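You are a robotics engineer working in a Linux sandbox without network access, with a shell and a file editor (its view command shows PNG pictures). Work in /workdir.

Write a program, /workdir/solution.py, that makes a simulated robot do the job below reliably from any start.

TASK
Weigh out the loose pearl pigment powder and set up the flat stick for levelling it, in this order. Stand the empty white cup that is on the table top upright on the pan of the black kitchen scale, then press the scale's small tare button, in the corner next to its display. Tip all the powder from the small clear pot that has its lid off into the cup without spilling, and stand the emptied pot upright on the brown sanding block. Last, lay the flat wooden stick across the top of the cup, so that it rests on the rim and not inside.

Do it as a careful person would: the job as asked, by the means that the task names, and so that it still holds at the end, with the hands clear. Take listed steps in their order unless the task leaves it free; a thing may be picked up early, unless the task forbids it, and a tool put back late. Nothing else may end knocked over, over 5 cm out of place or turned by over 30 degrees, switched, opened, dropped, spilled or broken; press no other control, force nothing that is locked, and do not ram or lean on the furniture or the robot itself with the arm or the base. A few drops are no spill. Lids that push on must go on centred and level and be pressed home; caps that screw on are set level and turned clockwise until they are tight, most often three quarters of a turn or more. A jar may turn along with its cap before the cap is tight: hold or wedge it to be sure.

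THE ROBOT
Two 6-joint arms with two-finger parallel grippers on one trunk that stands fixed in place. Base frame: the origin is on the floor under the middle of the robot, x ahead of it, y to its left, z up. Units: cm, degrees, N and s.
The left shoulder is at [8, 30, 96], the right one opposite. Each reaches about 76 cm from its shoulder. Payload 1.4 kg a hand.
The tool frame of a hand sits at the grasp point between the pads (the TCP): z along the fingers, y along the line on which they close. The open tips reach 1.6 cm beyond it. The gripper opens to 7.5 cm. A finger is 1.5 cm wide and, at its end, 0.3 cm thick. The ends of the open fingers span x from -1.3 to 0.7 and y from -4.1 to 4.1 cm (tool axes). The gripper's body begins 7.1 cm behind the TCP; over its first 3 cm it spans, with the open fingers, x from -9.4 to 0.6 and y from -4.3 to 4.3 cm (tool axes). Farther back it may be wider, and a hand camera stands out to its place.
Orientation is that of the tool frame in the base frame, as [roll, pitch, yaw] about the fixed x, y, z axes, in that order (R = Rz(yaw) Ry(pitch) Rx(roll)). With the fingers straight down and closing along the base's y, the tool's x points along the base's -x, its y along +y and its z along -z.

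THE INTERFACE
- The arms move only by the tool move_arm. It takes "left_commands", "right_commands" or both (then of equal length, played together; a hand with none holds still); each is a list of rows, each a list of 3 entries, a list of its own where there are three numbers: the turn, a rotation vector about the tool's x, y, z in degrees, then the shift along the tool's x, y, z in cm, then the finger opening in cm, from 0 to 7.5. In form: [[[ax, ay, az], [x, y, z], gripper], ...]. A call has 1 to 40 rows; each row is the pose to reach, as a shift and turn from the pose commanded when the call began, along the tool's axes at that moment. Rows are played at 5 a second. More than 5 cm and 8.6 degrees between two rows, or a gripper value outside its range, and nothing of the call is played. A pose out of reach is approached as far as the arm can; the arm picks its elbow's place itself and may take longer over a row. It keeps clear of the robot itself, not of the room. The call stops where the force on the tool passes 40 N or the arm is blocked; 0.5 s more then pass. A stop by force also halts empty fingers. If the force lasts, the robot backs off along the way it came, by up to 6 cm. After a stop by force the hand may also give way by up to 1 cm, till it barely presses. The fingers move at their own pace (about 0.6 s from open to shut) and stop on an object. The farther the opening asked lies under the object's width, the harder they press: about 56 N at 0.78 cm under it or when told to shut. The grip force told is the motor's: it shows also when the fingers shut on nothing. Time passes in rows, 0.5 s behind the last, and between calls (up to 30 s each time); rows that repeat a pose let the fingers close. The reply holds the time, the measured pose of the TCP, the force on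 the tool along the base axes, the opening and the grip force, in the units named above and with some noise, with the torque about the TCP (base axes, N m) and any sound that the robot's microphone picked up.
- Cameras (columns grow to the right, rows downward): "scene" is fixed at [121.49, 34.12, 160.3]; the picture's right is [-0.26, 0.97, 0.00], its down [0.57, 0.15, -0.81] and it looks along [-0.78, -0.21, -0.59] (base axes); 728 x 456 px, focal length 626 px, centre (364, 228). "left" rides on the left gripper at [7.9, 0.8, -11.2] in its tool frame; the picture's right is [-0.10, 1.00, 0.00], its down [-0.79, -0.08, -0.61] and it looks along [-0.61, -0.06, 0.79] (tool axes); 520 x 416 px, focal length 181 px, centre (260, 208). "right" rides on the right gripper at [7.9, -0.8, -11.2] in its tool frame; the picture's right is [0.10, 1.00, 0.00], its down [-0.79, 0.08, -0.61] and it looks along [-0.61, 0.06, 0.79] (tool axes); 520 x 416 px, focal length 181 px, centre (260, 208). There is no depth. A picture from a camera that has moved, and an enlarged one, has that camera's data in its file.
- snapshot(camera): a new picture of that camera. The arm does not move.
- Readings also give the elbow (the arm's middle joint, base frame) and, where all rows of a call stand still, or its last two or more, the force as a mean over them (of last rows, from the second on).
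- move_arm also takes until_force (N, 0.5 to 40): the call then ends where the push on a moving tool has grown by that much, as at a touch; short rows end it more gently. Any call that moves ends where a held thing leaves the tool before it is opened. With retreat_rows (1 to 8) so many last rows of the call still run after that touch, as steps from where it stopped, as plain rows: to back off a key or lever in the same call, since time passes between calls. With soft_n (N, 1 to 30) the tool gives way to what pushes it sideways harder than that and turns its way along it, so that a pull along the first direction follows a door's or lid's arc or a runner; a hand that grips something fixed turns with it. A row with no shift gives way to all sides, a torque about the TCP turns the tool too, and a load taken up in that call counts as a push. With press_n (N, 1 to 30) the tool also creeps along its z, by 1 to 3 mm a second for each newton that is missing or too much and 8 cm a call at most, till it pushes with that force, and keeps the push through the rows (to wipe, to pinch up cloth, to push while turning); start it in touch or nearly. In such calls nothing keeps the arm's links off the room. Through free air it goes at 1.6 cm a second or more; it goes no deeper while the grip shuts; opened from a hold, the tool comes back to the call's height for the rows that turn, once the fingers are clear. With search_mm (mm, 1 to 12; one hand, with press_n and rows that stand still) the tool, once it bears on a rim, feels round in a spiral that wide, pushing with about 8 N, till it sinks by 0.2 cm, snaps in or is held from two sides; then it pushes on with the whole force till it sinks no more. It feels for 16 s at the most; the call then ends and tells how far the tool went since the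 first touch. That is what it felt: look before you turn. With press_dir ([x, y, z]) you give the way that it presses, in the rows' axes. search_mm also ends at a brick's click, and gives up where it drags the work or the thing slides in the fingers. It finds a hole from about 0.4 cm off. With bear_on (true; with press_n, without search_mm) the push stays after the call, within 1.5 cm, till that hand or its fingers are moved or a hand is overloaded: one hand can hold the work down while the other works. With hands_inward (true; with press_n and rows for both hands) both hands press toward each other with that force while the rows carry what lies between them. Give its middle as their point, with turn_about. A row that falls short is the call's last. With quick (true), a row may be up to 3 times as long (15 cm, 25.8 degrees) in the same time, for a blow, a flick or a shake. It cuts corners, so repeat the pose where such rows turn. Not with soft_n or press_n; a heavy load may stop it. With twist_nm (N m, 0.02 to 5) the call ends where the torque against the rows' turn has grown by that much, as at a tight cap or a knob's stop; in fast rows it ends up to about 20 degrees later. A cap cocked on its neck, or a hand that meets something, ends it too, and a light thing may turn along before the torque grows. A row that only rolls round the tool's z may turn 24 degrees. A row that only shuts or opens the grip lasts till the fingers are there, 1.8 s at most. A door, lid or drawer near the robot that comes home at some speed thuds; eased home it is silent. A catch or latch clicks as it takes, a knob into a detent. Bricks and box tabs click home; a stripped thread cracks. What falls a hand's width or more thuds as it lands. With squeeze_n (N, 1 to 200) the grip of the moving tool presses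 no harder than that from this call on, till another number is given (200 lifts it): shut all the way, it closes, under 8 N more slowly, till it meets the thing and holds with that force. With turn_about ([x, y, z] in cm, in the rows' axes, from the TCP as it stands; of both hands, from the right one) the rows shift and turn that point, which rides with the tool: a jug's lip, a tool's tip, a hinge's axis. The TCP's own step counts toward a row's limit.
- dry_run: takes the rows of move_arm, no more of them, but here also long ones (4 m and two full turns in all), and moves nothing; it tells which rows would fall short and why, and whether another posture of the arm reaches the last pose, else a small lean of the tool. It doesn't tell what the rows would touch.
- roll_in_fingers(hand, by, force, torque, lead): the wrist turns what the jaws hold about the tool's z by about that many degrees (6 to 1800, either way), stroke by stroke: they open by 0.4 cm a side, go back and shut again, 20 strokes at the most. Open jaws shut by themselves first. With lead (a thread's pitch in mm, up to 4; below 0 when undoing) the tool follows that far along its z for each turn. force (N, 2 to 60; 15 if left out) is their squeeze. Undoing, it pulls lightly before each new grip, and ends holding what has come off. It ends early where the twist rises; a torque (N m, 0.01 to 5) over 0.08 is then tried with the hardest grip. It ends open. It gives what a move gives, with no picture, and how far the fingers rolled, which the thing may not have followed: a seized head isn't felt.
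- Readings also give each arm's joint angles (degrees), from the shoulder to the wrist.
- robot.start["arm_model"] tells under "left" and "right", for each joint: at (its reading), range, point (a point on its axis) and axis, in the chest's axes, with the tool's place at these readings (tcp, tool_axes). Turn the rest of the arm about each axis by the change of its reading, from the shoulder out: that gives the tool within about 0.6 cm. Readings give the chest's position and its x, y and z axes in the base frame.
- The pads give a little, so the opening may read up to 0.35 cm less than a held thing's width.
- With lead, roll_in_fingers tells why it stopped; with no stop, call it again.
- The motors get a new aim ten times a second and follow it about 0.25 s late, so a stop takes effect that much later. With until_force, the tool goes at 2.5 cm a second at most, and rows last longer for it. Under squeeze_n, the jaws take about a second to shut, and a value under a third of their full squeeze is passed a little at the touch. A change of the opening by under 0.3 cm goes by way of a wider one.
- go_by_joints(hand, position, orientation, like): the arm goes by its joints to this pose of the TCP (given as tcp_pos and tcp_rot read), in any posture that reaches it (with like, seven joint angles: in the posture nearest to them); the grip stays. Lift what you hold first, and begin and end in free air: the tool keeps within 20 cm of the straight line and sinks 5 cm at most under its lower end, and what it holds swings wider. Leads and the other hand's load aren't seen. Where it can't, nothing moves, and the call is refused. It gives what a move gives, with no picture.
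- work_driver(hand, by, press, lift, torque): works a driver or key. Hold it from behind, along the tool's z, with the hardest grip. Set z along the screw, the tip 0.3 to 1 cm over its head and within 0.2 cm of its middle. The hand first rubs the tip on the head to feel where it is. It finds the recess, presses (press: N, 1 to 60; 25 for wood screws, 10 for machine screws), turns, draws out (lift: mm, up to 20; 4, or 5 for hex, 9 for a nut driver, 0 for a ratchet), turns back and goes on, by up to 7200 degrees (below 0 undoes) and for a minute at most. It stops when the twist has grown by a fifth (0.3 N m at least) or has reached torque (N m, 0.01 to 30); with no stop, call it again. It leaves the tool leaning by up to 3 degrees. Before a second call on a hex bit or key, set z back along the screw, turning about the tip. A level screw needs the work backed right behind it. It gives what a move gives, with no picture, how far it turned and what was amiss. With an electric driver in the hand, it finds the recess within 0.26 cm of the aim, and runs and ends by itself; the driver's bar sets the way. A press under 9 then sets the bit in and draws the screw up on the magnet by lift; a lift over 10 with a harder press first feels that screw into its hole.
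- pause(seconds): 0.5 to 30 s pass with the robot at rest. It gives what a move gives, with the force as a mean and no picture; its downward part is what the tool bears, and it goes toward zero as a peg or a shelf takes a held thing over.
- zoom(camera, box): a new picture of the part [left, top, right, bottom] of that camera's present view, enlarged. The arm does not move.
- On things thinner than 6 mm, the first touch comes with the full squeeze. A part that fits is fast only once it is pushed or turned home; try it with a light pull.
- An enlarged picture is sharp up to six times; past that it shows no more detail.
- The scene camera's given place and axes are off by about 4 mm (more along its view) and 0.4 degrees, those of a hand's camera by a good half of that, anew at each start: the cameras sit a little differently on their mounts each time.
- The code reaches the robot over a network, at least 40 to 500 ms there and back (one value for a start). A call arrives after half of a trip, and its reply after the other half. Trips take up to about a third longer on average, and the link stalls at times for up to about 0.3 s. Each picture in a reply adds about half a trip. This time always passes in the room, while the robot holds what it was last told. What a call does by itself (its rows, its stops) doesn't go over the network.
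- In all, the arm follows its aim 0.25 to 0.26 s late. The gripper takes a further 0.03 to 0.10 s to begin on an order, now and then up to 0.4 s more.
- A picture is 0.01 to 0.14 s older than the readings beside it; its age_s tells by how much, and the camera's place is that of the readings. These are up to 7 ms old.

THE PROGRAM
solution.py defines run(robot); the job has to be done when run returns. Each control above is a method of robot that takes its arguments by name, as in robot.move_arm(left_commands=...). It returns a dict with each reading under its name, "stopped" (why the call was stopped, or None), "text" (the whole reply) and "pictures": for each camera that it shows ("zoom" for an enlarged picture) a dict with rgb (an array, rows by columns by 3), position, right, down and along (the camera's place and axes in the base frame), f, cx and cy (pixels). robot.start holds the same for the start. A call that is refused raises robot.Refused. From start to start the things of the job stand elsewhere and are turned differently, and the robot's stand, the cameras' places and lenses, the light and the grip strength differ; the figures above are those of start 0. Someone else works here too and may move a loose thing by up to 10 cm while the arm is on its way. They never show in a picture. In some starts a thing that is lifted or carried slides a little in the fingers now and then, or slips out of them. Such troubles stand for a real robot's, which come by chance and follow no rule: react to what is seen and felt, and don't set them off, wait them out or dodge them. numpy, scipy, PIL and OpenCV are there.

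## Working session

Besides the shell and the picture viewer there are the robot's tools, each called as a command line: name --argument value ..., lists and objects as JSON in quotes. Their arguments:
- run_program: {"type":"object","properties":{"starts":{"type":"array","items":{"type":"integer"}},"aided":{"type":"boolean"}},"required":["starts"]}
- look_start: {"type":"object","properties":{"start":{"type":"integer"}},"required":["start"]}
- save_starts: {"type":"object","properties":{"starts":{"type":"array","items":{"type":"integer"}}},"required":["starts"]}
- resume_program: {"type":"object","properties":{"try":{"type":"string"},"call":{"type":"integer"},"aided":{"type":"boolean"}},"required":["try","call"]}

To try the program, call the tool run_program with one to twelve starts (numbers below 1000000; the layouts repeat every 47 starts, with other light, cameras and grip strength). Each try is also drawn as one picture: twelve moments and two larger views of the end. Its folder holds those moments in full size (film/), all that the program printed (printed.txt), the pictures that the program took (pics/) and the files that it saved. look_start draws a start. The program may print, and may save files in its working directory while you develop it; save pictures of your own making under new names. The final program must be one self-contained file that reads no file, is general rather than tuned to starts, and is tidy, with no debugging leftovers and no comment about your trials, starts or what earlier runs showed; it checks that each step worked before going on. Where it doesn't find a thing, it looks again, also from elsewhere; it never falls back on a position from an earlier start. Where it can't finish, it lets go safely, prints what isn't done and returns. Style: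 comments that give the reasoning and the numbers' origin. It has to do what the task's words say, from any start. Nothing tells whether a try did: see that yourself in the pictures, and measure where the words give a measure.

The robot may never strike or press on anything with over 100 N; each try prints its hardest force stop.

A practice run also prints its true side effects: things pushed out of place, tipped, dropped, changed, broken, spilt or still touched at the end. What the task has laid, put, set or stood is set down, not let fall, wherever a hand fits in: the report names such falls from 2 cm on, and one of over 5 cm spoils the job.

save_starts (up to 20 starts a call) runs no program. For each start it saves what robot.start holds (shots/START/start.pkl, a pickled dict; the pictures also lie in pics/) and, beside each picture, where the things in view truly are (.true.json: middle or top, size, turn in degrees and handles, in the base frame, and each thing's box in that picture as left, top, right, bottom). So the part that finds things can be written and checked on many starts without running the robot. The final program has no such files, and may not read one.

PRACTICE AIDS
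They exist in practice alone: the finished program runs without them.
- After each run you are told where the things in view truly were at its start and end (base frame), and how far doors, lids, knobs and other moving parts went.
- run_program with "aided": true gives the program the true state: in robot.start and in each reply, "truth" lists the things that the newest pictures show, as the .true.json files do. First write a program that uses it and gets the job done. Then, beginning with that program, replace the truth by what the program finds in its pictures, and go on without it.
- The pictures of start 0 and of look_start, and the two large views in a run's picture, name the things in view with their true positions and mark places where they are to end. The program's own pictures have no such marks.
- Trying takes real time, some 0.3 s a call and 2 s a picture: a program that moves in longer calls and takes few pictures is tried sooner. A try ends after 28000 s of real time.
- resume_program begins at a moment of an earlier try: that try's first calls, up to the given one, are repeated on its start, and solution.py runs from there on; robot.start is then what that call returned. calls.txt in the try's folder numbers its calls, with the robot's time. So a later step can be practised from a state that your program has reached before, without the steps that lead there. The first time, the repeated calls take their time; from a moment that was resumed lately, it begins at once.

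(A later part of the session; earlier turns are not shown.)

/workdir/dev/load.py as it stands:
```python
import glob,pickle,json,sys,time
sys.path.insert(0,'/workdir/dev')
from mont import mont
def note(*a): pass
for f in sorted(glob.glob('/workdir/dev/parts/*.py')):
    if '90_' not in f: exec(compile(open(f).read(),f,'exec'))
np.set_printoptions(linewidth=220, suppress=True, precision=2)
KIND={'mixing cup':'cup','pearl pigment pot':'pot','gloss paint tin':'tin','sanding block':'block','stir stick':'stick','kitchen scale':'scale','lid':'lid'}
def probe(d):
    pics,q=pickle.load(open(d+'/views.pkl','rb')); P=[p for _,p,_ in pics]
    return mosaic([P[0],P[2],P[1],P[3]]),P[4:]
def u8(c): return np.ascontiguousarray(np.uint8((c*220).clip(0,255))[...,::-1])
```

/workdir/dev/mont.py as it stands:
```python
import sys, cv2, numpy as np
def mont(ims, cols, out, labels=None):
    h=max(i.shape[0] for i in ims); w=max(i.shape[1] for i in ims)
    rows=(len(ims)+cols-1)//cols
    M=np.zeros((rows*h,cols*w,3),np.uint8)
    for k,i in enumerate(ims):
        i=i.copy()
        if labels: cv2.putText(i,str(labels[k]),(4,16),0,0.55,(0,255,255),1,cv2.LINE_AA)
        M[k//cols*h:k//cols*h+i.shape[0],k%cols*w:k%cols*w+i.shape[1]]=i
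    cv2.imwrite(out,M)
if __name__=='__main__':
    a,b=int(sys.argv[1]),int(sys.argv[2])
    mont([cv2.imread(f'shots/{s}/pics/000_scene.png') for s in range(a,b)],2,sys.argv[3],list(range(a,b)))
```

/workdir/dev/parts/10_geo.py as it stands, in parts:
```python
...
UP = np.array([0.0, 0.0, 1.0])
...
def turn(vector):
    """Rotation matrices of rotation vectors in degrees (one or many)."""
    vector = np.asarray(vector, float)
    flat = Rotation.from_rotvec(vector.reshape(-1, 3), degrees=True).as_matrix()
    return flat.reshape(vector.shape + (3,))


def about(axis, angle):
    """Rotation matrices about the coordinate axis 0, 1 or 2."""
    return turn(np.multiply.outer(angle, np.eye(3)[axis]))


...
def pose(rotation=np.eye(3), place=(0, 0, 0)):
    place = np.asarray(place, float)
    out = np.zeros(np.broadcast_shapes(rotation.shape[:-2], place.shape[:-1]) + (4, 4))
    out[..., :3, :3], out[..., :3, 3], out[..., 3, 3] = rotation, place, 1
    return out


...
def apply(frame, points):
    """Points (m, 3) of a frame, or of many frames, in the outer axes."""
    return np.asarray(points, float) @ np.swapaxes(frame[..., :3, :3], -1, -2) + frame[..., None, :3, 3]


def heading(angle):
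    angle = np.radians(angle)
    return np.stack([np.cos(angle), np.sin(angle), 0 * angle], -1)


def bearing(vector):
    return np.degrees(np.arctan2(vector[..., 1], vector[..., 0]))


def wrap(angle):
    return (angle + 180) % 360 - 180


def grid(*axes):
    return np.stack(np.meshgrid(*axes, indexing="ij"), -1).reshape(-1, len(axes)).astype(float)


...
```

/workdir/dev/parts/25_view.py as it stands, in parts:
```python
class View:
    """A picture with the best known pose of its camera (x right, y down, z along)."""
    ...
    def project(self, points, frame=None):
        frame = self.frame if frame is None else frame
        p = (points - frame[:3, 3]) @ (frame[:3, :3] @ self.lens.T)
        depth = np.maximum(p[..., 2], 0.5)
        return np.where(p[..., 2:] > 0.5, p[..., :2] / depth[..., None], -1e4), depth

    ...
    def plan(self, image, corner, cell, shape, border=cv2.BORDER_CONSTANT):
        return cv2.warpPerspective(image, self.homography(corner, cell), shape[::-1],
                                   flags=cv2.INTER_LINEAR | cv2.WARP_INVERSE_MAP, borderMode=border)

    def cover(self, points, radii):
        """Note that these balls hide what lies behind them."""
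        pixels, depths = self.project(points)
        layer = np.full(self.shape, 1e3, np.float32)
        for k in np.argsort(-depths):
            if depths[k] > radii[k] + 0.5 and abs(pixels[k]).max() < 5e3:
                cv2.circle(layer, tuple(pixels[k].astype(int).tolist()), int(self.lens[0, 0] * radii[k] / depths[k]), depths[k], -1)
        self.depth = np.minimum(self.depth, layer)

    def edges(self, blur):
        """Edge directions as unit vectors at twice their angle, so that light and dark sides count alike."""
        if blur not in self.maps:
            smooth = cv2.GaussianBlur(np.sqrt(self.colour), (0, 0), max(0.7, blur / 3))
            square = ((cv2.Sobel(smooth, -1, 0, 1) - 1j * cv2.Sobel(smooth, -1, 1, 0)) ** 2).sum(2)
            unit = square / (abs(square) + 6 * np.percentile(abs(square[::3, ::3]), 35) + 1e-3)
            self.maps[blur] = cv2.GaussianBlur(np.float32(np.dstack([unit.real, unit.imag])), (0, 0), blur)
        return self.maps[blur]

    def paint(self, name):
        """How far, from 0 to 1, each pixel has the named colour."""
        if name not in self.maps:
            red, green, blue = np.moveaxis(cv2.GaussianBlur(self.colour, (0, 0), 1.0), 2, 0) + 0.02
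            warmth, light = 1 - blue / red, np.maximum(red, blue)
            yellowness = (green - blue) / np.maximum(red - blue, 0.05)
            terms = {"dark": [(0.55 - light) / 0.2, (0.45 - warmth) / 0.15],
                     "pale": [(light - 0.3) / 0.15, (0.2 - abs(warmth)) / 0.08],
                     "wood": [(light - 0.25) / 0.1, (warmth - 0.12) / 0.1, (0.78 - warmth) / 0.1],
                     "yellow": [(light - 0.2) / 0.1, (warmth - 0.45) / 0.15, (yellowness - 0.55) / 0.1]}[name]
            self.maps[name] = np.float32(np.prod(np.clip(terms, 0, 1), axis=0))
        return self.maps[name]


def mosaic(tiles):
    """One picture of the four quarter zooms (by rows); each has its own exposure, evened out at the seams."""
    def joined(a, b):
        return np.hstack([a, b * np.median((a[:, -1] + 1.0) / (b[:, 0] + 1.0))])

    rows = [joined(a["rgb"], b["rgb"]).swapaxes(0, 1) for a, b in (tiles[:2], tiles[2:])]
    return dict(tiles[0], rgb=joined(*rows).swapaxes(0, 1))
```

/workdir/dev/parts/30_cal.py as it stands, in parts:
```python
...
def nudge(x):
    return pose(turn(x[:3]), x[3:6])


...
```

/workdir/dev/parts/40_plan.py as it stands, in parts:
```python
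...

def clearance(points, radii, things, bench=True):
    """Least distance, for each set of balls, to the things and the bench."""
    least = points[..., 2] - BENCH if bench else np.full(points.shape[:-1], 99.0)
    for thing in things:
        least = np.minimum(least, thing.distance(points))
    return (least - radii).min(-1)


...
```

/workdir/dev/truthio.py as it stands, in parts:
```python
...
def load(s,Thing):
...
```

View /workdir/dev/m0.png

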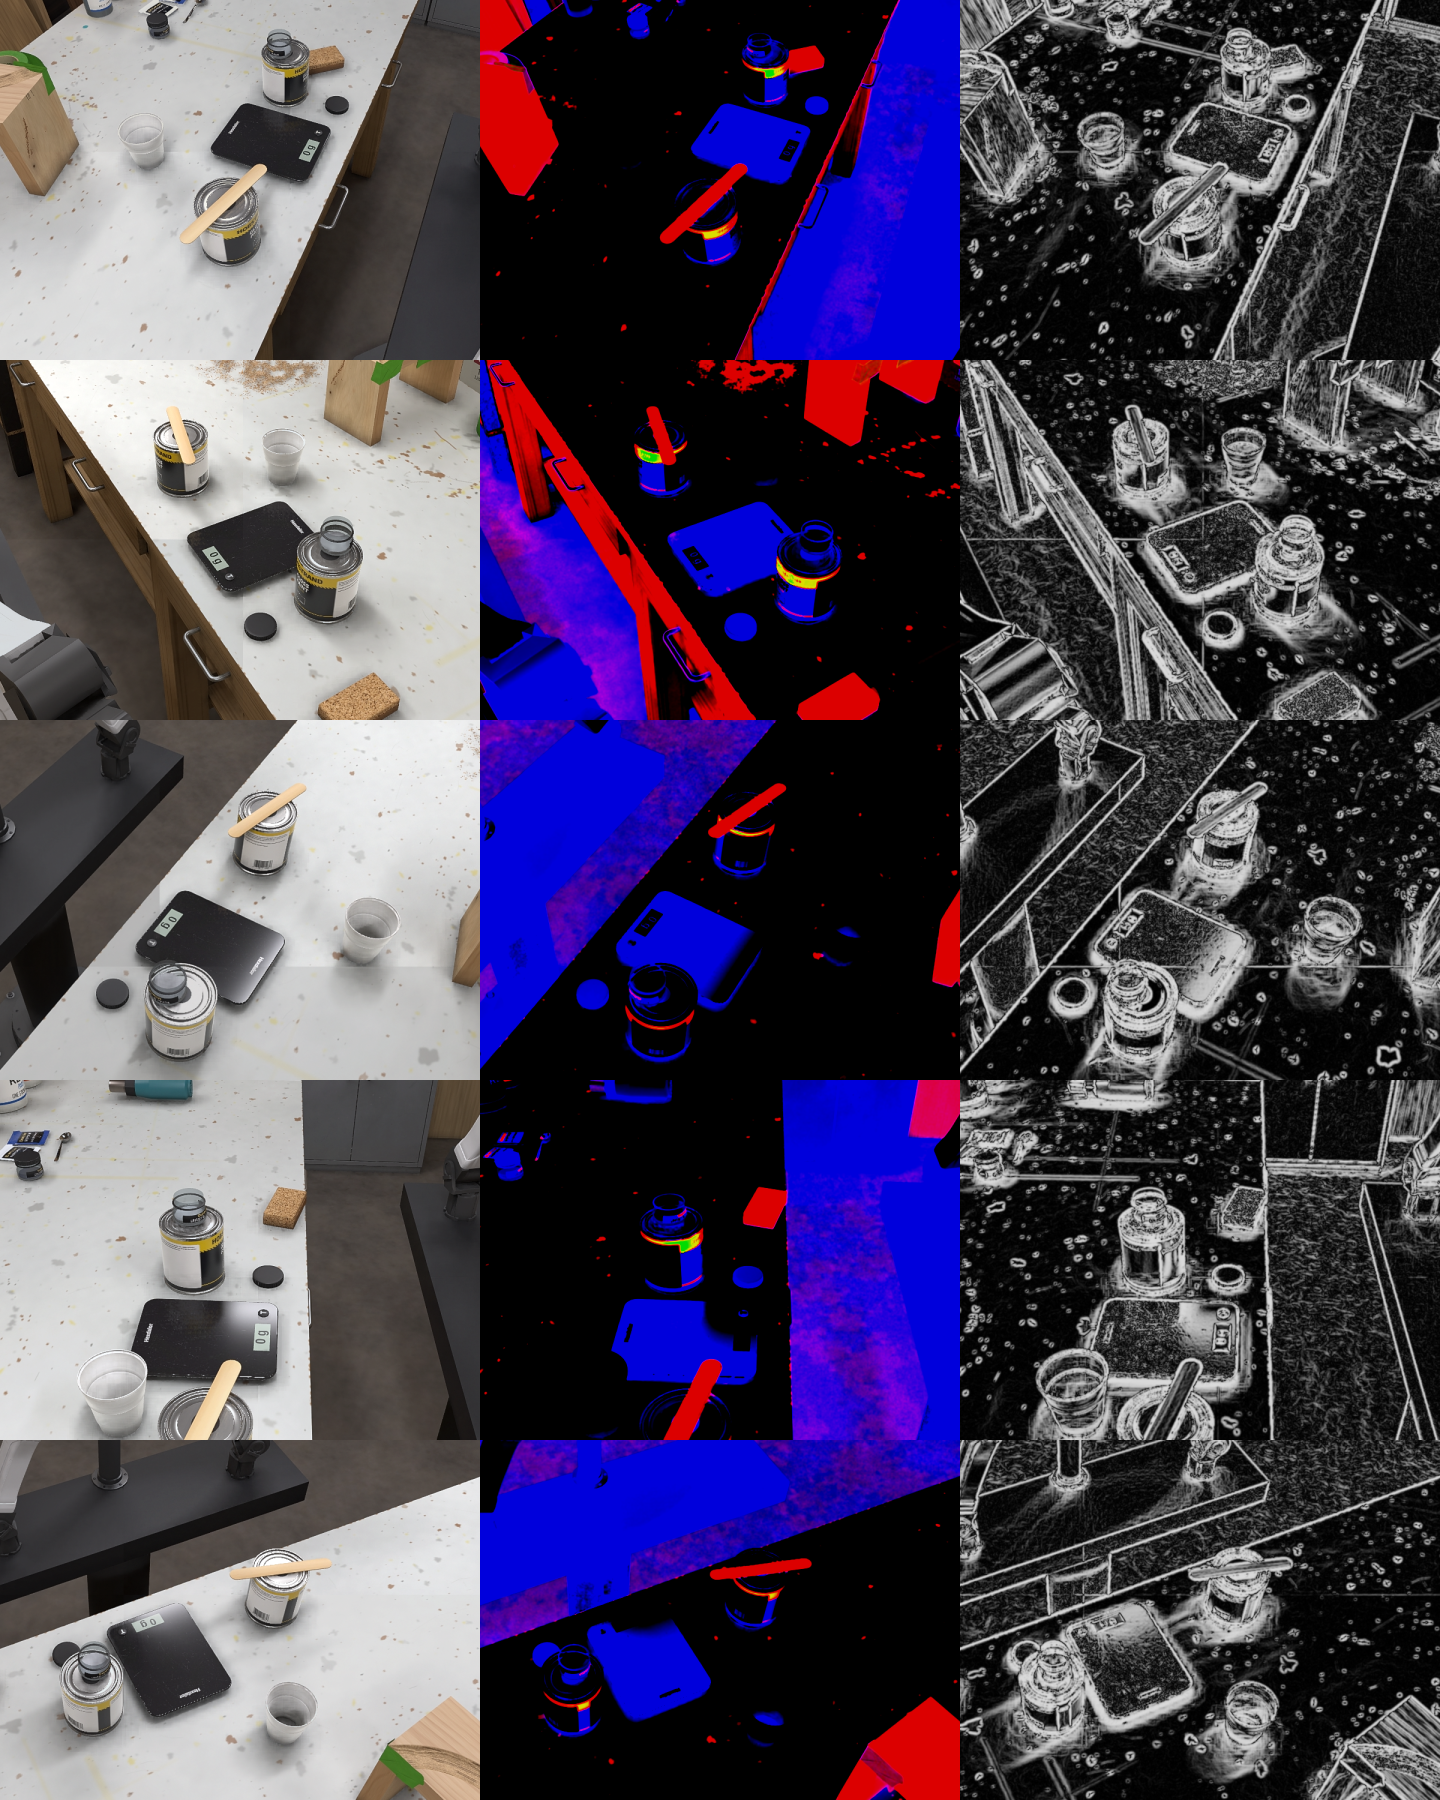

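```bash
cd /workdir && cat >> dev/load.py <<'E'
def truth(s):
    T={}
    for c in ['scene']:
        for t in json.load(open(f'/workdir/shots/{s}/pics/000_{c}.true.json'))['things']:
            k=KIND.get(t['name'])
            if k and k not in('tin','lid'): T[k]=(np.array(t['centre'][:2]+t['foot_top_z'][:1]),0. if k=='scale' else t['yaw'])
    f=T['scale'][0]
    T['tinL']=(f+[-3,25,0],0); T['tinR']=(f+[4,-17,0],0); T['lid']=(f+[-9,-17,0],0)
    return T
E
cat > dev/col.py <<'E'
exec(open('/workdir/dev/load.py').read())
ims=[]
for s in [14,33]:
    m,c=probe(f'runs/009_start{s}'); T=truth(s)
    for k,name,z in [(3,'scale',91.8),(2,'stick',102)]:
        v=View(c[k]); f=T[name][0]
        im=v.plan(u8(v.colour),np.array([f[0]-13,f[1]-13,z]),0.05,(520,520))
        for i in range(0,521,20):
            im[i:i+1,::4]=(0,0,255) if i==260 else (255,160,0); im[::4,i:i+1]=(0,0,255) if i==260 else (255,160,0)
        ims.append(im)
mont(ims,2,'dev/m0.png')
E
python3 dev/col.py
```

```text
(no output)
```

View /workdir/dev/m0.png

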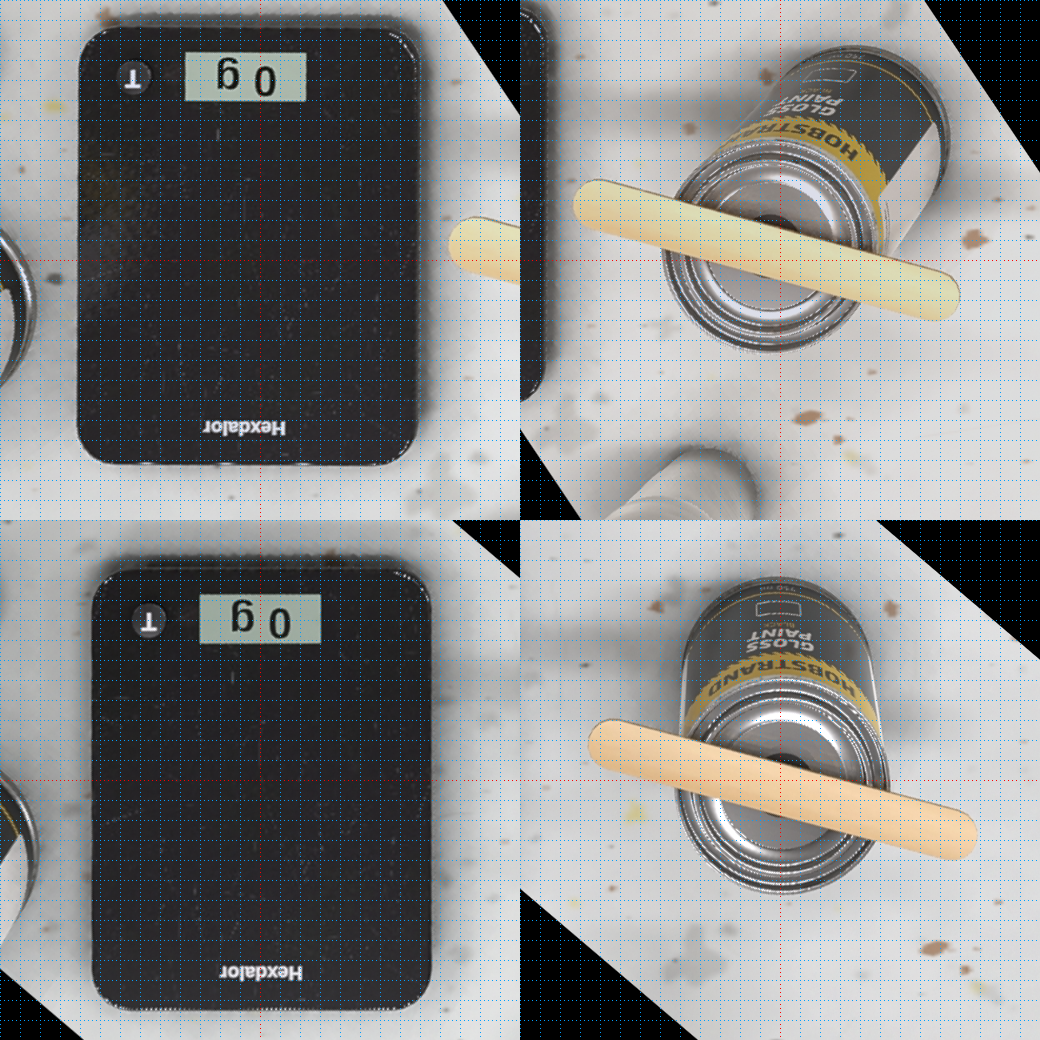

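```bash
cd /workdir && python3 - <<'E'
p='dev/parts/25_view.py'; s=open(p).read()
a=s.index('    def edges(self'); b=s.index('def mosaic')
s=s[:a]+'''    def edges(self, blur):
        """Edge directions as unit vectors at twice their angle, so that light and dark sides count alike."""
        if blur not in self.maps:
            smooth = cv2.GaussianBlur(np.sqrt(self.colour), (0, 0), max(0.7, blur / 3))
            square = ((cv2.Sobel(smooth, -1, 0, 1) - 1j * cv2.Sobel(smooth, -1, 1, 0)) ** 2).sum(2)
            power = abs(square)
            unit = square / (0.6 * power + 0.4 * cv2.dilate(power, np.ones((5, 5))) + 4 * np.percentile(power[::3, ::3], 35) + 0.008)
            self.maps[blur] = cv2.GaussianBlur(np.float32(np.dstack([unit.real, unit.imag])), (0, 0), blur) * max(1.0, blur / 2) ** 0.7
        return self.maps[blur]

    def paint(self, name):
        """How far, from 0 to 1, each pixel has the named colour."""
        if name not in self.maps:
            red, _, blue = np.moveaxis(cv2.GaussianBlur(self.colour, (0, 0), 1.0), 2, 0) + 0.02
            warmth, light = 1 - blue / red, np.maximum(red, blue)
            terms = {"dark": [(0.55 - light) / 0.2, (0.45 - warmth) / 0.15],
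                     "pale": [(light - 0.25) / 0.15, (0.22 - abs(warmth)) / 0.08],
                     "warm": [(light - 0.25) / 0.1, (warmth - 0.1) / 0.1]}[name]
            self.maps[name] = np.float32(np.prod(np.clip(terms, 0, 1), axis=0))
        return self.maps[name]

    def sees(self, points):
        """The pixels of these points, and whether they are in the picture and not hidden."""
        pixels, depth = self.project(points)
        pixels = np.float32(pixels)
        return pixels, cv2.remap(self.depth, pixels, None, cv2.INTER_NEAREST) > depth


'''+s[b:]
open(p,'w').write(s)

p='dev/parts/40_plan.py'; s=open(p).read()
a=s.index('SIZES = '); b=s.index('def clearance')
open(p,'w').write(s[:a]+s[b:])
E
cat > dev/parts/35_things.py <<'E'


SIZES = {"cup": (4.4, 4.4, 9.5), "pot": (2.8, 2.8, 4.4), "tin": (5.4, 5.4, 11.8), "lid": (2.75, 2.75, 1.1),
         "block": (5.5, 3.1, 3.0), "stick": (10.0, 1.25, 0.2), "scale": (11.0, 8.5, 1.8)}
ROUND = ("cup", "pot", "tin", "lid")
TAPER = {"cup": 0.155}
PAN, BUTTON = (1.8, 0, 1.8), (-8.6, -5.5, 2.1)


class Thing:
    def __init__(self, kind, frame, score=1.0):
        self.kind, self.frame, self.score = kind, frame, score
        self.size = SIZES[kind]

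    def at(self, point):
        return apply(self.frame, [point])[0]

    @property
    def foot(self):
        return self.frame[:3, 3]

    @property
    def top(self):
        return self.at(self.size[2] * UP)

    @property
    def yaw(self):
        return bearing(self.frame[:3, 0])

    def distance(self, points):
        local = (points - self.foot) @ self.frame[:3, :3]
        length, width, height = self.size
        if self.kind in ROUND:
            taper = TAPER.get(self.kind, 0) * np.clip(height - local[..., 2], 0, height)
            side = np.hypot(local[..., 0], local[..., 1]) - length + taper
        else:
            x, y = abs(local[..., 0]) - length, abs(local[..., 1]) - width
            side = np.hypot(x.clip(0), y.clip(0)) + np.maximum(x, y).clip(max=0)
        rise = abs(local[..., 2] - height / 2) - height / 2
        return np.hypot(side.clip(0), rise.clip(0)) + np.maximum(side, rise).clip(max=0)

    def hull(self):
        """Points all round the thing, in its own frame."""
        length, width, height = self.size
        if self.kind not in ROUND:
            return grid(np.linspace(-length, length, 9), [-width, width], [0, height])
        angle, z = grid(np.arange(0, 360, 30), [0, height / 2, height]).T
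        return (length - TAPER.get(self.kind, 0) * (height - z))[:, None] * heading(angle) + z[:, None] * UP


def strokes(points):
    """The pieces (..., n, 2, 3) of a line through the points."""
    return np.stack([points[..., :-1, :], points[..., 1:, :]], -2)


def rounded(length, width, corner, z, n, centre=(0, 0)):
    """A rectangle with round corners, as n strokes of one length."""
    angle = np.arange(2.5, 360, 5)
    line = corner * heading(angle) + np.sign(heading(angle)) * (length - corner, width - corner, 0) + (*centre, z)
    line = np.vstack([line, line[:1]])
    run = np.r_[0, np.linalg.norm(np.diff(line, axis=0), axis=1).cumsum()]
    return strokes(np.transpose([np.interp(np.linspace(0, run[-1], n + 1), run, c) for c in line.T]))


def looks(kind, eyes):
    """What a thing shows to cameras at these places of its frame: its edges, and (colour, share, points)."""
    length, width, height = SIZES[kind]
    taper = TAPER.get(kind, 0)
    facing, away, above = bearing(eyes)[:, None], np.hypot(eyes[:, :1], eyes[:, 1:2]), eyes[:, 2:]

    def wall(radius, z, across, whole=False):
        """Points of a round wall; `across` runs from -1 to 1 between its two outlines."""
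        half = np.degrees(np.arccos(np.clip((radius + taper * (above - z)) / away, -0.9, 0.9)))
        angle = facing + across * np.where(whole & (above > z), 180, half)
        return np.asarray(radius)[..., None] * heading(angle) + np.asarray(z)[..., None] * UP

    def ring(radius, z, n, whole=False):
        return strokes(wall(radius, z, np.linspace(-1, 1, n + 1), whole))

    def sides(low, high, n):
        radius, z = np.linspace(low, high, n + 1).T
        return np.concatenate([strokes(wall(radius, z, side)) for side in (-1, 1)], 1)

    def border(by, z, n):
        return rounded(length + by, width + by, width / 2, z, n)[:, 0]

    if kind == "cup":
        across, z = grid(np.linspace(-0.7, 0.7, 4), [1, 3.5, 6, 8.5]).T
        edges = [ring(4.25, 9.45, 36, True), ring(3.8, 6.2, 10), ring(2.85, 0.1, 8), sides((2.9, 0.4), (3.65, 5.8), 5), sides((3.85, 6.4), (4.15, 9.1), 3)]
        paints = [("pale", 0.3, wall(2.8 + taper * z, z, across))]
    elif kind == "pot":
        edges = [ring(2.68, 3.2, 32, True), ring(2.45, 4.4, 16, True), ring(2.7, 0.4, 8), sides((2.8, 0.7), (2.8, 2.4), 3)]
        paints = [("dark", 0.3, wall(2.68, 3.2, np.linspace(-1, 1, 20), True))]
    elif kind == "tin":
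        edges = [ring(5.3, 11.8, 28, True), ring(5.35, 0.2, 14), sides((5.3, 1), (5.3, 11), 7)]
        paints = [("warm", 0.5, wall(5.3, 10.5, np.linspace(-0.8, 0.8, 12))), ("warm", -0.5, wall(5.3, 5, np.linspace(-0.8, 0.8, 6)))]
    elif kind == "lid":
        edges = [ring(2.7, 1.1, 20, True), ring(2.75, 0, 10)]
        paints = [("dark", 0.5, rounded(1.8, 1.8, 1.8, 1.1, 8)[:, 0]), ("dark", -0.5, rounded(4, 4, 4, 0.5, 12)[:, 0])]
    elif kind == "block":
        edges = [rounded(length, width, 0.3, height, 44)]
        paints = [("warm", 0.7, grid(np.linspace(-4.8, 4.8, 5), [-2.4, 0, 2.4], [height])), ("warm", -0.7, border(3.0, 1.5, 16))]
    elif kind == "stick":
        edges = [rounded(length, width, width, 0.1, 60)]
        paints = [("warm", 0.7, grid(np.linspace(-9.2, 9.2, 9), [-0.6, 0.6], [0.1])), ("warm", -0.4, border(0.9, 0.1, 20))]
    else:
        edges = [rounded(length, width, 2.0, height, 48), rounded(1.22, 3.02, 0.01, height, 24, (-8.5, 0)),
                 rounded(0.85, 0.85, 0.85, 2.05, 10, BUTTON[:2])]
        paints = [("dark", 0.6, grid(np.linspace(-10, 10, 5), np.linspace(-7.5, 7.5, 4), [height])), ("dark", -0.6, border(2.5, 0.9, 20)),
                  ("pale", 0.2, grid([-8.5], [-2.4, 2.4], [height]))]
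    return np.concatenate(edges, -3), paints


def likeness(kind, frames, views, coarse):
    """How well the views show a thing of this kind at each pose; `coarse` (cm) is the misfit allowed."""
    if len(frames) > 3000:
        return np.concatenate([likeness(kind, part, views, coarse) for part in np.array_split(frames, len(frames) // 2000)])
    sums, counts = 0, 0
    for view in views:
        edges, paints = looks(kind, ((view.eye - frames[:, :3, 3])[:, None] @ frames[:, :3, :3])[:, 0])
        blur = coarse * view.lens[0, 0] / np.linalg.norm(frames[:, :3, 3].mean(0) - view.eye)
        ends = apply(frames, edges.reshape(edges.shape[:-3] + (-1, 3)))
        pixels, seen = view.sees((ends[:, 0::2] + ends[:, 1::2]) / 2)
        along = view.project(ends)[0] @ (1, 1j)
        along = (along[:, 1::2] - along[:, 0::2]) ** 2
        field = cv2.remap(view.edges(2.0 ** np.clip(round(np.log2(blur)), 0, 3)), pixels, None, cv2.INTER_LINEAR)
        terms = [((field[..., 0] * along.real + field[..., 1] * along.imag) / (abs(along) + 1e-9), seen)]
        for name, share, points in paints:
            pixels, seen = view.sees(apply(frames, points))
            terms.append((share * (cv2.remap(view.paint(name), pixels, None, cv2.INTER_LINEAR) - 1) if share > 0 else
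                          share * cv2.remap(view.paint(name), pixels, None, cv2.INTER_LINEAR), seen))
        sums = sums + np.array([(value * seen).mean(1) for value, seen in terms])
        counts = counts + np.array([seen.mean(1) for _, seen in terms])
    return sums[0] / np.maximum(counts[0], 0.6) + (sums[1:] / np.maximum(counts[1:], 0.2)).sum(0)


def refine(kind, frame, views, spread):
    """The best pose near this one; `spread` is the doubt about its turn and place, in its own axes."""
    random, mean, sigma = np.random.default_rng(0), np.zeros(6), np.array(spread, float)
    lever = np.array([SIZES[kind][2] / 57] * 2 + [SIZES[kind][0] / 57, 1, 1, 1])
    for _ in range(9):
        trials = mean + sigma * random.normal(size=(40 * np.count_nonzero(spread), 6))
        scores = likeness(kind, frame @ pose(turn(trials[:, :3]), trials[:, 3:]), views, 0.5 * (sigma * lever).max())
        best = trials[np.argsort(-scores)[:len(trials) // 8]]
        mean, sigma = best.mean(0), 0.25 * sigma + 0.75 * best.std(0)
    frame = frame @ nudge(mean)
    return Thing(kind, frame, likeness(kind, frame[None], views, 0.1)[0])


def search(kind, areas, views):
    """The likeliest places, best first, of a thing that stands in one of these (centre, radius) areas."""
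    step, turns = {"scale": (1.2, range(0, 360, 8)), "block": (1.0, range(0, 180, 15)), "stick": (0.8, range(0, 180, 6)),
                   "pot": (0.3, [0])}.get(kind, (0.5, [0]))
    feet = []
    for centre, radius in areas:
        disc = grid(*[np.arange(-radius, radius + step, step)] * 2, [0])
        feet.append(centre + disc[np.linalg.norm(disc, axis=1) <= radius])
    feet = np.concatenate(feet)
    feet = feet[(feet[:, 0] > 28) & (feet[:, 0] < 86)]
    frames = pose(about(2, np.array(turns)), feet[:, None]).reshape(-1, 4, 4)
    scores, found = likeness(kind, frames, views, 0.35 * step), []
    for _ in range(6):
        best = frames[scores.argmax()]
        found.append(refine(kind, best, views, [0, 0, 0 if kind in ROUND else turns[1] / 2, step / 2, step / 2, 0]))
        scores[(np.linalg.norm(frames[:, :3, 3] - best[:3, 3], axis=1) < 4 * step) & (frames[:, :3, 0] @ best[:3, 0] > 0.9)] = -9
    return sorted(found, key=lambda thing: -thing.score)
E
cat >> dev/load.py <<'E'
def draw(im,v,t,col=(0,0,255)):
    e,pp=looks(t.kind,((v.eye-t.foot)@t.frame[:3,:3])[None]); e=e.reshape(-1,2,3)
    for a,b in v.project(apply(t.frame,e.reshape(-1,3)))[0].reshape(-1,2,2):
        m=a+(b-a)*.25; n=a+(b-a)*.75
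        if abs(m).max()<5000: cv2.line(im,tuple((m*16).astype(int).tolist()),tuple((n*16).astype(int).tolist()),col,1,cv2.LINE_AA,4)
    return im
E
cat > dev/t1.py <<'E'
exec(open('/workdir/dev/load.py').read())
for s in [1,5,14,21,23,27,33,35,37,46]:
    m,c=probe(f'runs/009_start{s}'); T=truth(s); v=View(m); out=''
    W=[(np.array([55,0,90.]),75)]
    for kind,name,areas in [('scale','scale',W),('tin','tinR',W),('cup','cup',W),('block','block',W),('lid','lid',W),
          ('pot','pot',[(T[n][0]+11.8*UP,6) for n in ('tinR','tinL')]),('stick','stick',[(T[n][0]+11.8*UP,8) for n in ('tinR','tinL')])]:
        t0=time.time(); F=search(kind,areas,[v]); f=F[0]
        ok=lambda t: min(np.linalg.norm(t.foot-T[n][0]) for n in ([name] if kind!='tin' else ['tinL','tinR']))<2.5
        bad=[t.score for t in F if not ok(t)]; good=[t.score for t in F if ok(t)]
        out+=' %s %s%.2f/%.2f %.0fs'%(kind,'' if ok(f) else '!!',good[-1 if kind=='tin' else 0] if good else -9,bad[0] if bad else -9,time.time()-t0)
    print(s,out,flush=True)
E
python3 dev/t1.py
```

```text
1  scale 0.46/0.04 4s tin 0.18/0.07 0s cup 0.39/0.20 1s block !!-9.00/0.07 1s lid 0.52/0.18 0s pot 0.23/0.11 0s stick 0.51/0.29 0s
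5  scale 0.37/0.02 4s tin 0.29/0.05 0s cup 0.40/0.18 1s block 0.38/0.21 1s lid !!0.07/0.08 0s pot 0.27/0.10 0s stick 0.51/0.29 0s
14  scale 0.56/0.02 4s tin 0.39/0.03 0s cup 0.41/0.24 1s block 0.34/0.25 1s lid 0.49/0.16 0s pot 0.26/0.12 0s stick 0.45/0.11 0s
21  scale 0.36/0.02 4s tin 0.17/0.08 0s cup 0.33/0.18 1s block 0.34/0.15 1s lid 0.53/0.08 0s pot 0.27/0.07 0s stick 0.37/0.04 0s
23  scale 0.28/0.01 4s tin 0.31/0.14 0s cup 0.35/0.13 1s block 0.37/0.02 1s lid 0.52/0.08 0s pot 0.25/0.07 0s stick 0.31/0.16 0s
27  scale 0.23/0.03 4s tin 0.32/0.07 0s cup 0.35/0.29 1s block 0.44/0.02 1s lid 0.54/0.08 0s pot 0.27/0.16 0s stick 0.46/0.13 0s
33  scale 0.57/0.00 4s tin 0.41/0.19 0s cup 0.40/0.23 1s block 0.51/0.07 1s lid 0.50/0.17 0s pot 0.33/-9.00 0s stick 0.57/0.20 0s
35  scale !!-9.00/0.03 4s tin 0.21/0.09 0s cup 0.40/0.20 1s block 0.37/0.15 1s lid 0.47/0.16 0s pot 0.25/0.10 0s stick 0.30/0.12 0s
37  scale 0.37/0.03 4s tin 0.37/0.05 0s cup 0.32/0.22 1s block 0.40/0.06 1s lid 0.15/0.04 0s pot 0.32/0.17 0s stick 0.38/0.10 0s
46  scale 0.26/0.02 3s tin 0.29/0.08 0s cup 0.33/0.29 1s block 0.40/0.04 1s lid 0.18/0.09 0s pot 0.30/0.01 0s stick 0.45/0.14 0s
```

```bash
cd /workdir && cat > dev/t2.py <<'E'
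exec(open('/workdir/dev/load.py').read())
ims=[]
for s in [1,23,27,37]:
    m,c=probe(f'runs/009_start{s}'); T=truth(s)
    for k,kind,name,r in [(0,'cup','cup',7),(1,'pot','pot',4.5),(1,'tin','tinR',9)]:
        v=View(c[k]); t=search(kind,[(T[name][0],3)],[v])[0]
        print(s,kind,t.foot-T[name][0],round(t.score,2))
        p,d=v.project((t.foot+t.top)/2); h=r*v.lens[0,0]/d; z=440/(2*h)
        M=np.array([[z,0,220-z*p[0]],[0,z,220-z*p[1]],[0,0,1]]); im=cv2.warpPerspective(u8(v.colour),M,(440,440),flags=cv2.INTER_CUBIC); v.lens=M@v.lens
        ims.append(draw(im,v,t))
mont([ims[3*i+j] for j in range(3) for i in range(4)],4,'dev/m0.png')
E
python3 dev/t2.py
```

```text
1 cup [1.51 0.11 0.  ] 0.33
1 pot [ 1.38 -0.23  0.  ] 0.19
1 tin [ 1.45 -0.08  0.  ] 0.33
23 cup [-0.84 -1.46  0.  ] 0.32
23 pot [-0.56 -0.85  0.  ] 0.22
23 tin [-0.53 -0.89  0.  ] 0.22
27 cup [ 0.15 -0.61  0.  ] 0.31
27 pot [ 0.53 -0.87  0.  ] 0.18
27 tin [ 0.21 -0.32  0.  ] 0.39
37 cup [-0.57 -0.69  0.  ] 0.3
37 pot [-1.14 -1.05  0.  ] 0.23
37 tin [-0.99 -1.17  0.  ] 0.3
```

View /workdir/dev/m0.png

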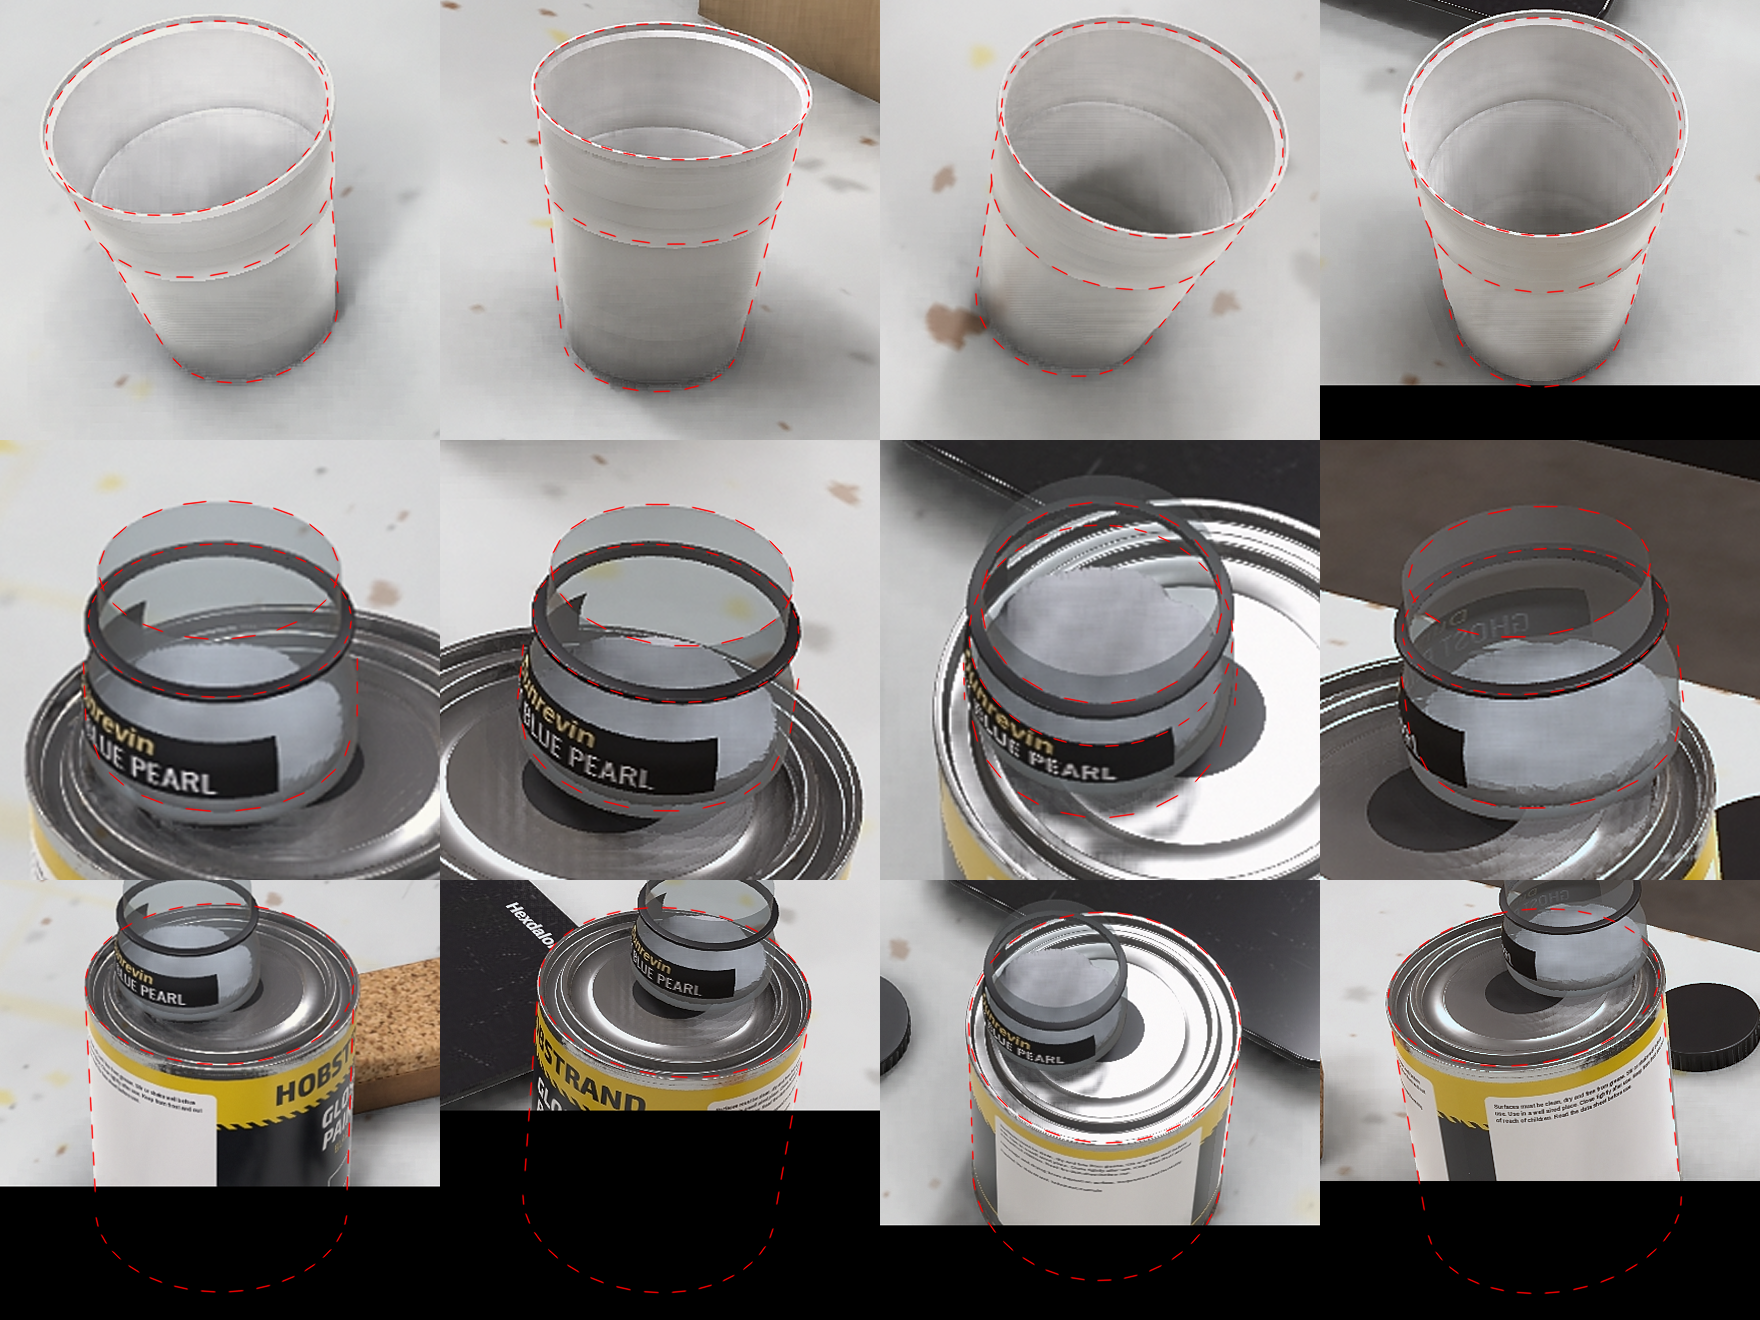

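```bash
cd /workdir && python3 - <<'E'
p='dev/parts/25_view.py'; s=open(p).read()
s=s.replace('''            self.maps[blur] = cv2.GaussianBlur(np.float32(np.dstack([unit.real, unit.imag])), (0, 0), blur) * max(1.0, blur / 2) ** 0.7
''','''            field = cv2.GaussianBlur(np.float32(np.dstack([unit.real, unit.imag])), (0, 0), blur) * blur ** 0.7
            self.maps[blur] = field / np.linalg.norm(field, axis=2, keepdims=True).clip(1)
''')
a=s.index('    def paint(self'); b=s.index('    def sees(')
s=s[:a]+'''    def paint(self, name, per_cm):
        """How far, from 0 to 1, each pixel has the named colour."""
        size = 2 * int(0.3 * per_cm + 1) + 1 if name == "line" else 0
        if (name, size) not in self.maps:
            red, _, blue = np.moveaxis(cv2.GaussianBlur(self.colour, (0, 0), 0.8), 2, 0) + 0.02
            warmth, light = 1 - blue / red, np.maximum(red, blue)
            if name == "line":
                terms = [(0.95 - light / cv2.morphologyEx(light, cv2.MORPH_CLOSE, np.ones((size, size)))) / 0.25, (0.6 - light) / 0.15]
            else:
                terms = {"dark": [(0.55 - light) / 0.2, (0.45 - warmth) / 0.15],
                         "pale": [(light - 0.25) / 0.15, (0.22 - abs(warmth)) / 0.08],
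                         "warm": [(light - 0.25) / 0.1, (warmth - 0.1) / 0.1]}[name]
            self.maps[name, size] = np.float32(np.prod(np.clip(terms, 0, 1), axis=0))
        return self.maps[name, size]

'''+s[b:]
a=s.index('    def cover(self'); b=s.index('    def edges(')
s=s[:a]+'''    def cover(self, points, radii):
        """Note that these balls, and no others, hide what lies behind them."""
        pixels, depths = self.project(points)
        self.depth = np.full(self.shape, 1e3, np.float32)
        for k in np.argsort(-depths):
            if depths[k] > radii[k] + 0.5 and abs(pixels[k]).max() < 5e3:
                size = int(self.lens[0, 0] * radii[k] / depths[k])
                cv2.circle(self.depth, pixels[k].astype(int).tolist(), size, depths[k] + 0.8, -1)

'''+s[b:]
open(p,'w').write(s)

p='dev/parts/35_things.py'; s=open(p).read()
a=s.index('    def hull(self'); b=s.index('def strokes')
s=s[:a]+'''    def solid(self, step=1.0):
        """Points all through the thing, about `step` apart, in its own frame."""
        length, width, height = self.size
        points = grid(*[np.linspace(a, b, int((b - a) / step) + 2) for a, b in ((-length, length), (-width, width), (0, height))])
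        return points[self.distance(apply(self.frame, points)) < 0.2 * step]


'''+s[b:]
s=s.replace('''    def ring(radius, z, n, whole=False):
        return strokes(wall(radius, z, np.linspace(-1, 1, n + 1), whole))
''','''    def ring(radius, z, n, whole=False, span=(-1, 1)):
        return strokes(wall(radius, z, np.linspace(*span, n + 1), whole))
''')
s=s.replace('''ring(2.68, 3.2, 32, True), ring(2.45, 4.4, 16, True), ring(2.7, 0.4, 8), sides((2.8, 0.7), (2.8, 2.4), 3)]
        paints = [("dark", 0.3, wall(2.68, 3.2, np.linspace(-1, 1, 20), True))]''','''ring(2.65, 3.22, 28, True), ring(2.45, 4.4, 12, True, (0.5, 1.5)), ring(2.55, 0.05, 6), sides((2.78, 0.7), (2.78, 2.4), 3)]
        band = wall(2.65, 3.22, np.linspace(-1, 1, 30), True)
        paints = [("dark", 0.4, band), ("line", 0.4, band)]''')
s=s.replace('ring(4.25, 9.45, 36, True), ring(3.8, 6.2, 10)','ring(4.28, 9.42, 36, True), ring(3.8, 6.15, 10)')
a=s.index('    sums, counts = 0, 0'); b=s.index('def refine')
s=s[:a]+'''    sums, counts = 0, 0
    for view in views:
        edges, paints = looks(kind, ((view.eye - frames[:, :3, 3])[:, None] @ frames[:, :3, :3])[:, 0])
        per_cm = view.lens[0, 0] / np.linalg.norm(frames[:, :3, 3].mean(0) - view.eye)
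        ends = apply(frames, edges.reshape(edges.shape[:-3] + (-1, 3)))
        pixels, seen = view.sees((ends[:, 0::2] + ends[:, 1::2]) / 2)
        along = view.project(ends)[0] @ (1, 1j)
        along = (along[:, 1::2] - along[:, 0::2]) ** 2
        field = cv2.remap(view.edges(2.0 ** np.clip(round(np.log2(coarse * per_cm)), 0, 3)), pixels, None, cv2.INTER_LINEAR)
        terms = [((field[..., 0] * along.real + field[..., 1] * along.imag) / (abs(along) + 1e-9), seen)]
        for name, share, points in paints:
            pixels, seen = view.sees(apply(frames, points))
            terms.append((share * (cv2.remap(view.paint(name, per_cm), pixels, None, cv2.INTER_LINEAR) - (share > 0)), seen))
        sums = sums + np.array([(value * seen).mean(1) for value, seen in terms])
        counts = counts + np.array([seen.mean(1) for _, seen in terms])
    return (sums / np.maximum(counts, 0.05)).sum(0) * np.minimum(1, counts[0] / 0.6) - 0.3 * np.clip(1 - counts[0] / 0.3, 0, 1)


'''+s[b:]
open(p,'w').write(s)
E
cat > dev/t1.py <<'E'
exec(open('/workdir/dev/load.py').read())
def cov(v,things):
    P=np.concatenate([np.zeros((0,3))]+[apply(t.frame,t.solid()) for t in things]); v.cover(P,np.full(len(P),0.7))
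def test(s,v,close=None):
    T=truth(s); out=''; known=[]
    W=[(np.array([55,0,90.]),75)]
    for kind,name in [('tin',0),('tin',0),('cup','cup'),('scale','scale'),('stick','stick'),('pot','pot'),('block','block'),('lid','lid')]:
        cov(v,known)
        areas=[(t.top,7) for t in known[:2]] if kind in('pot','stick') else W
        F=[t for t in search(kind,areas,[v]) if all(k.distance(t.foot+UP)>1 or kind in('pot','stick') for k in known)]
        if not F: out+=' '+kind+' none'; continue
        f=F[0]; known.append(f)
        ok=lambda t: min(np.linalg.norm(t.foot-T[n][0]) for n in ([name] if name else ['tinL','tinR']))<3 and (kind not in('scale','stick') or abs(wrap((t.yaw-T[name][1])*(1+(kind=='stick'))))<12)
        bad=[t.score for t in F if not ok(t)]; good=[t.score for t in F if ok(t)]
        out+=' %s %s%.2f/%.2f'%(kind,'' if ok(f) else '!!',good[0] if good else -9,bad[0] if bad else -9)
    print(s,out,flush=True)
if __name__=='__main__':
  for s in [1,5,14,21,23,27,33,35,37,46]:
    m,c=probe(f'runs/009_start{s}'); test(s,View(m))
E
python3 dev/t1.py; python3 dev/t2.py | grep pot
```

```text
1 pot [ 1.31 -0.2   0.  ] 0.34
23 pot [-0.61 -0.92  0.  ] 0.43
27 pot [ 0.19 -0.38  0.  ] 0.21
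37 pot [-1.07 -1.16  0.  ] 0.25Traceback (most recent call last):
  File "/workdir/dev/t1.py", line 19, in <module>
    m,c=probe(f'runs/009_start{s}'); test(s,View(m))
                                     ~~~~^^^^^^^^^^^
  File "/workdir/dev/t1.py", line 10, in test
    F=[t for t in search(kind,areas,[v]) if all(k.distance(t.foot+UP)>1 or kind in('pot','stick') for k in known)]
                  ~~~~~~^^^^^^^^^^^^^^^^
  File "/workdir/dev/parts/35_things.py", line 159, in search
    scores, found = likeness(kind, frames, views, 0.35 * step), []
                    ~~~~~~~~^^^^^^^^^^^^^^^^^^^^^^^^^^^^^^^^^^
  File "/workdir/dev/parts/35_things.py", line 116, in likeness
    return np.concatenate([likeness(kind, part, views, coarse) for part in np.array_split(frames, len(frames) // 2000)])
                           ~~~~~~~~^^^^^^^^^^^^^^^^^^^^^^^^^^^
  File "/workdir/dev/parts/35_things.py", line 116, in likeness
    return np.concatenate([likeness(kind, part, views, coarse) for part in np.array_split(frames, len(frames) // 2000)])
                           ~~~~~~~~^^^^^^^^^^^^^^^^^^^^^^^^^^^
  File "/workdir/dev/parts/35_things.py", line 116, in likeness
    return np.concatenate([likeness(kind, part, views, coarse) for part in np.array_split(frames, len(frames) // 2000)])
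                           ~~~~~~~~^^^^^^^^^^^^^^^^^^^^^^^^^^^
  [Previous line repeated 992 more times]
    sary = _nx.swapaxes(ary, axis, 0)
    return _wrapfunc(a, 'swapaxes', axis1, axis2)
RecursionError: maximum recursion depth exceeded
```

```bash
cd /workdir && sed -i 's|np.array_split(frames, len(frames) // 2000)|np.array_split(frames, len(frames) // 2000 + 1)|' dev/parts/35_things.py && time python3 dev/t1.py
```

```text
1  tin 0.39/0.07 tin 0.32/0.06 cup 0.39/0.24 scale 0.46/0.08 stick 0.51/0.29 pot 0.27/-0.13 block 0.48/-9.00 lid 0.52/-9.00
5  tin 0.37/0.05 tin 0.29/0.12 cup 0.41/0.18 scale 0.37/0.15 stick 0.52/0.27 pot 0.13/-0.06 block 0.35/0.21 lid 0.43/-9.00
14  tin 0.43/0.01 tin 0.39/-9.00 cup 0.41/0.24 scale 0.56/0.16 stick 0.45/0.01 pot 0.25/-0.22 block 0.35/0.21 lid 0.49/-9.00
21  tin 0.40/0.08 tin 0.39/0.08 cup 0.34/0.18 scale 0.48/0.15 stick 0.37/0.14 pot 0.30/-0.19 block 0.34/0.15 lid 0.53/-9.00
23  tin 0.33/0.13 tin 0.31/0.13 cup 0.35/0.20 scale 0.45/0.25 stick 0.32/0.03 pot 0.27/-0.14 block 0.37/0.08 lid 0.52/-9.00
27  tin 0.43/0.05 tin 0.32/0.03 cup 0.34/0.26 scale 0.32/0.20 stick 0.46/0.11 pot 0.10/-0.20 block 0.44/-9.00 lid 0.54/-9.00
33  tin 0.42/0.17 tin 0.41/0.17 cup 0.40/0.21 scale 0.57/0.14 stick 0.57/0.20 pot 0.28/-9.00 block 0.50/-9.00 lid 0.50/-9.00
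35  tin 0.46/0.09 tin 0.21/0.09 cup 0.40/0.19 scale 0.26/0.08 stick 0.49/0.25 pot 0.32/-0.14 block 0.37/0.15 lid 0.47/-9.00
37  tin 0.38/0.08 tin 0.37/0.08 cup 0.52/0.18 scale 0.40/0.12 stick 0.37/0.20 pot 0.18/-0.09 block 0.40/0.24 lid 0.49/-9.00
46  tin 0.37/0.09 tin 0.29/0.09 cup 0.34/0.25 scale 0.27/0.19 stick 0.45/0.10 pot 0.23/-0.21 block 0.40/0.11 lid 0.30/-9.00
real	0m59.618s
user	1m0.900s
sys	0m1.124s
```

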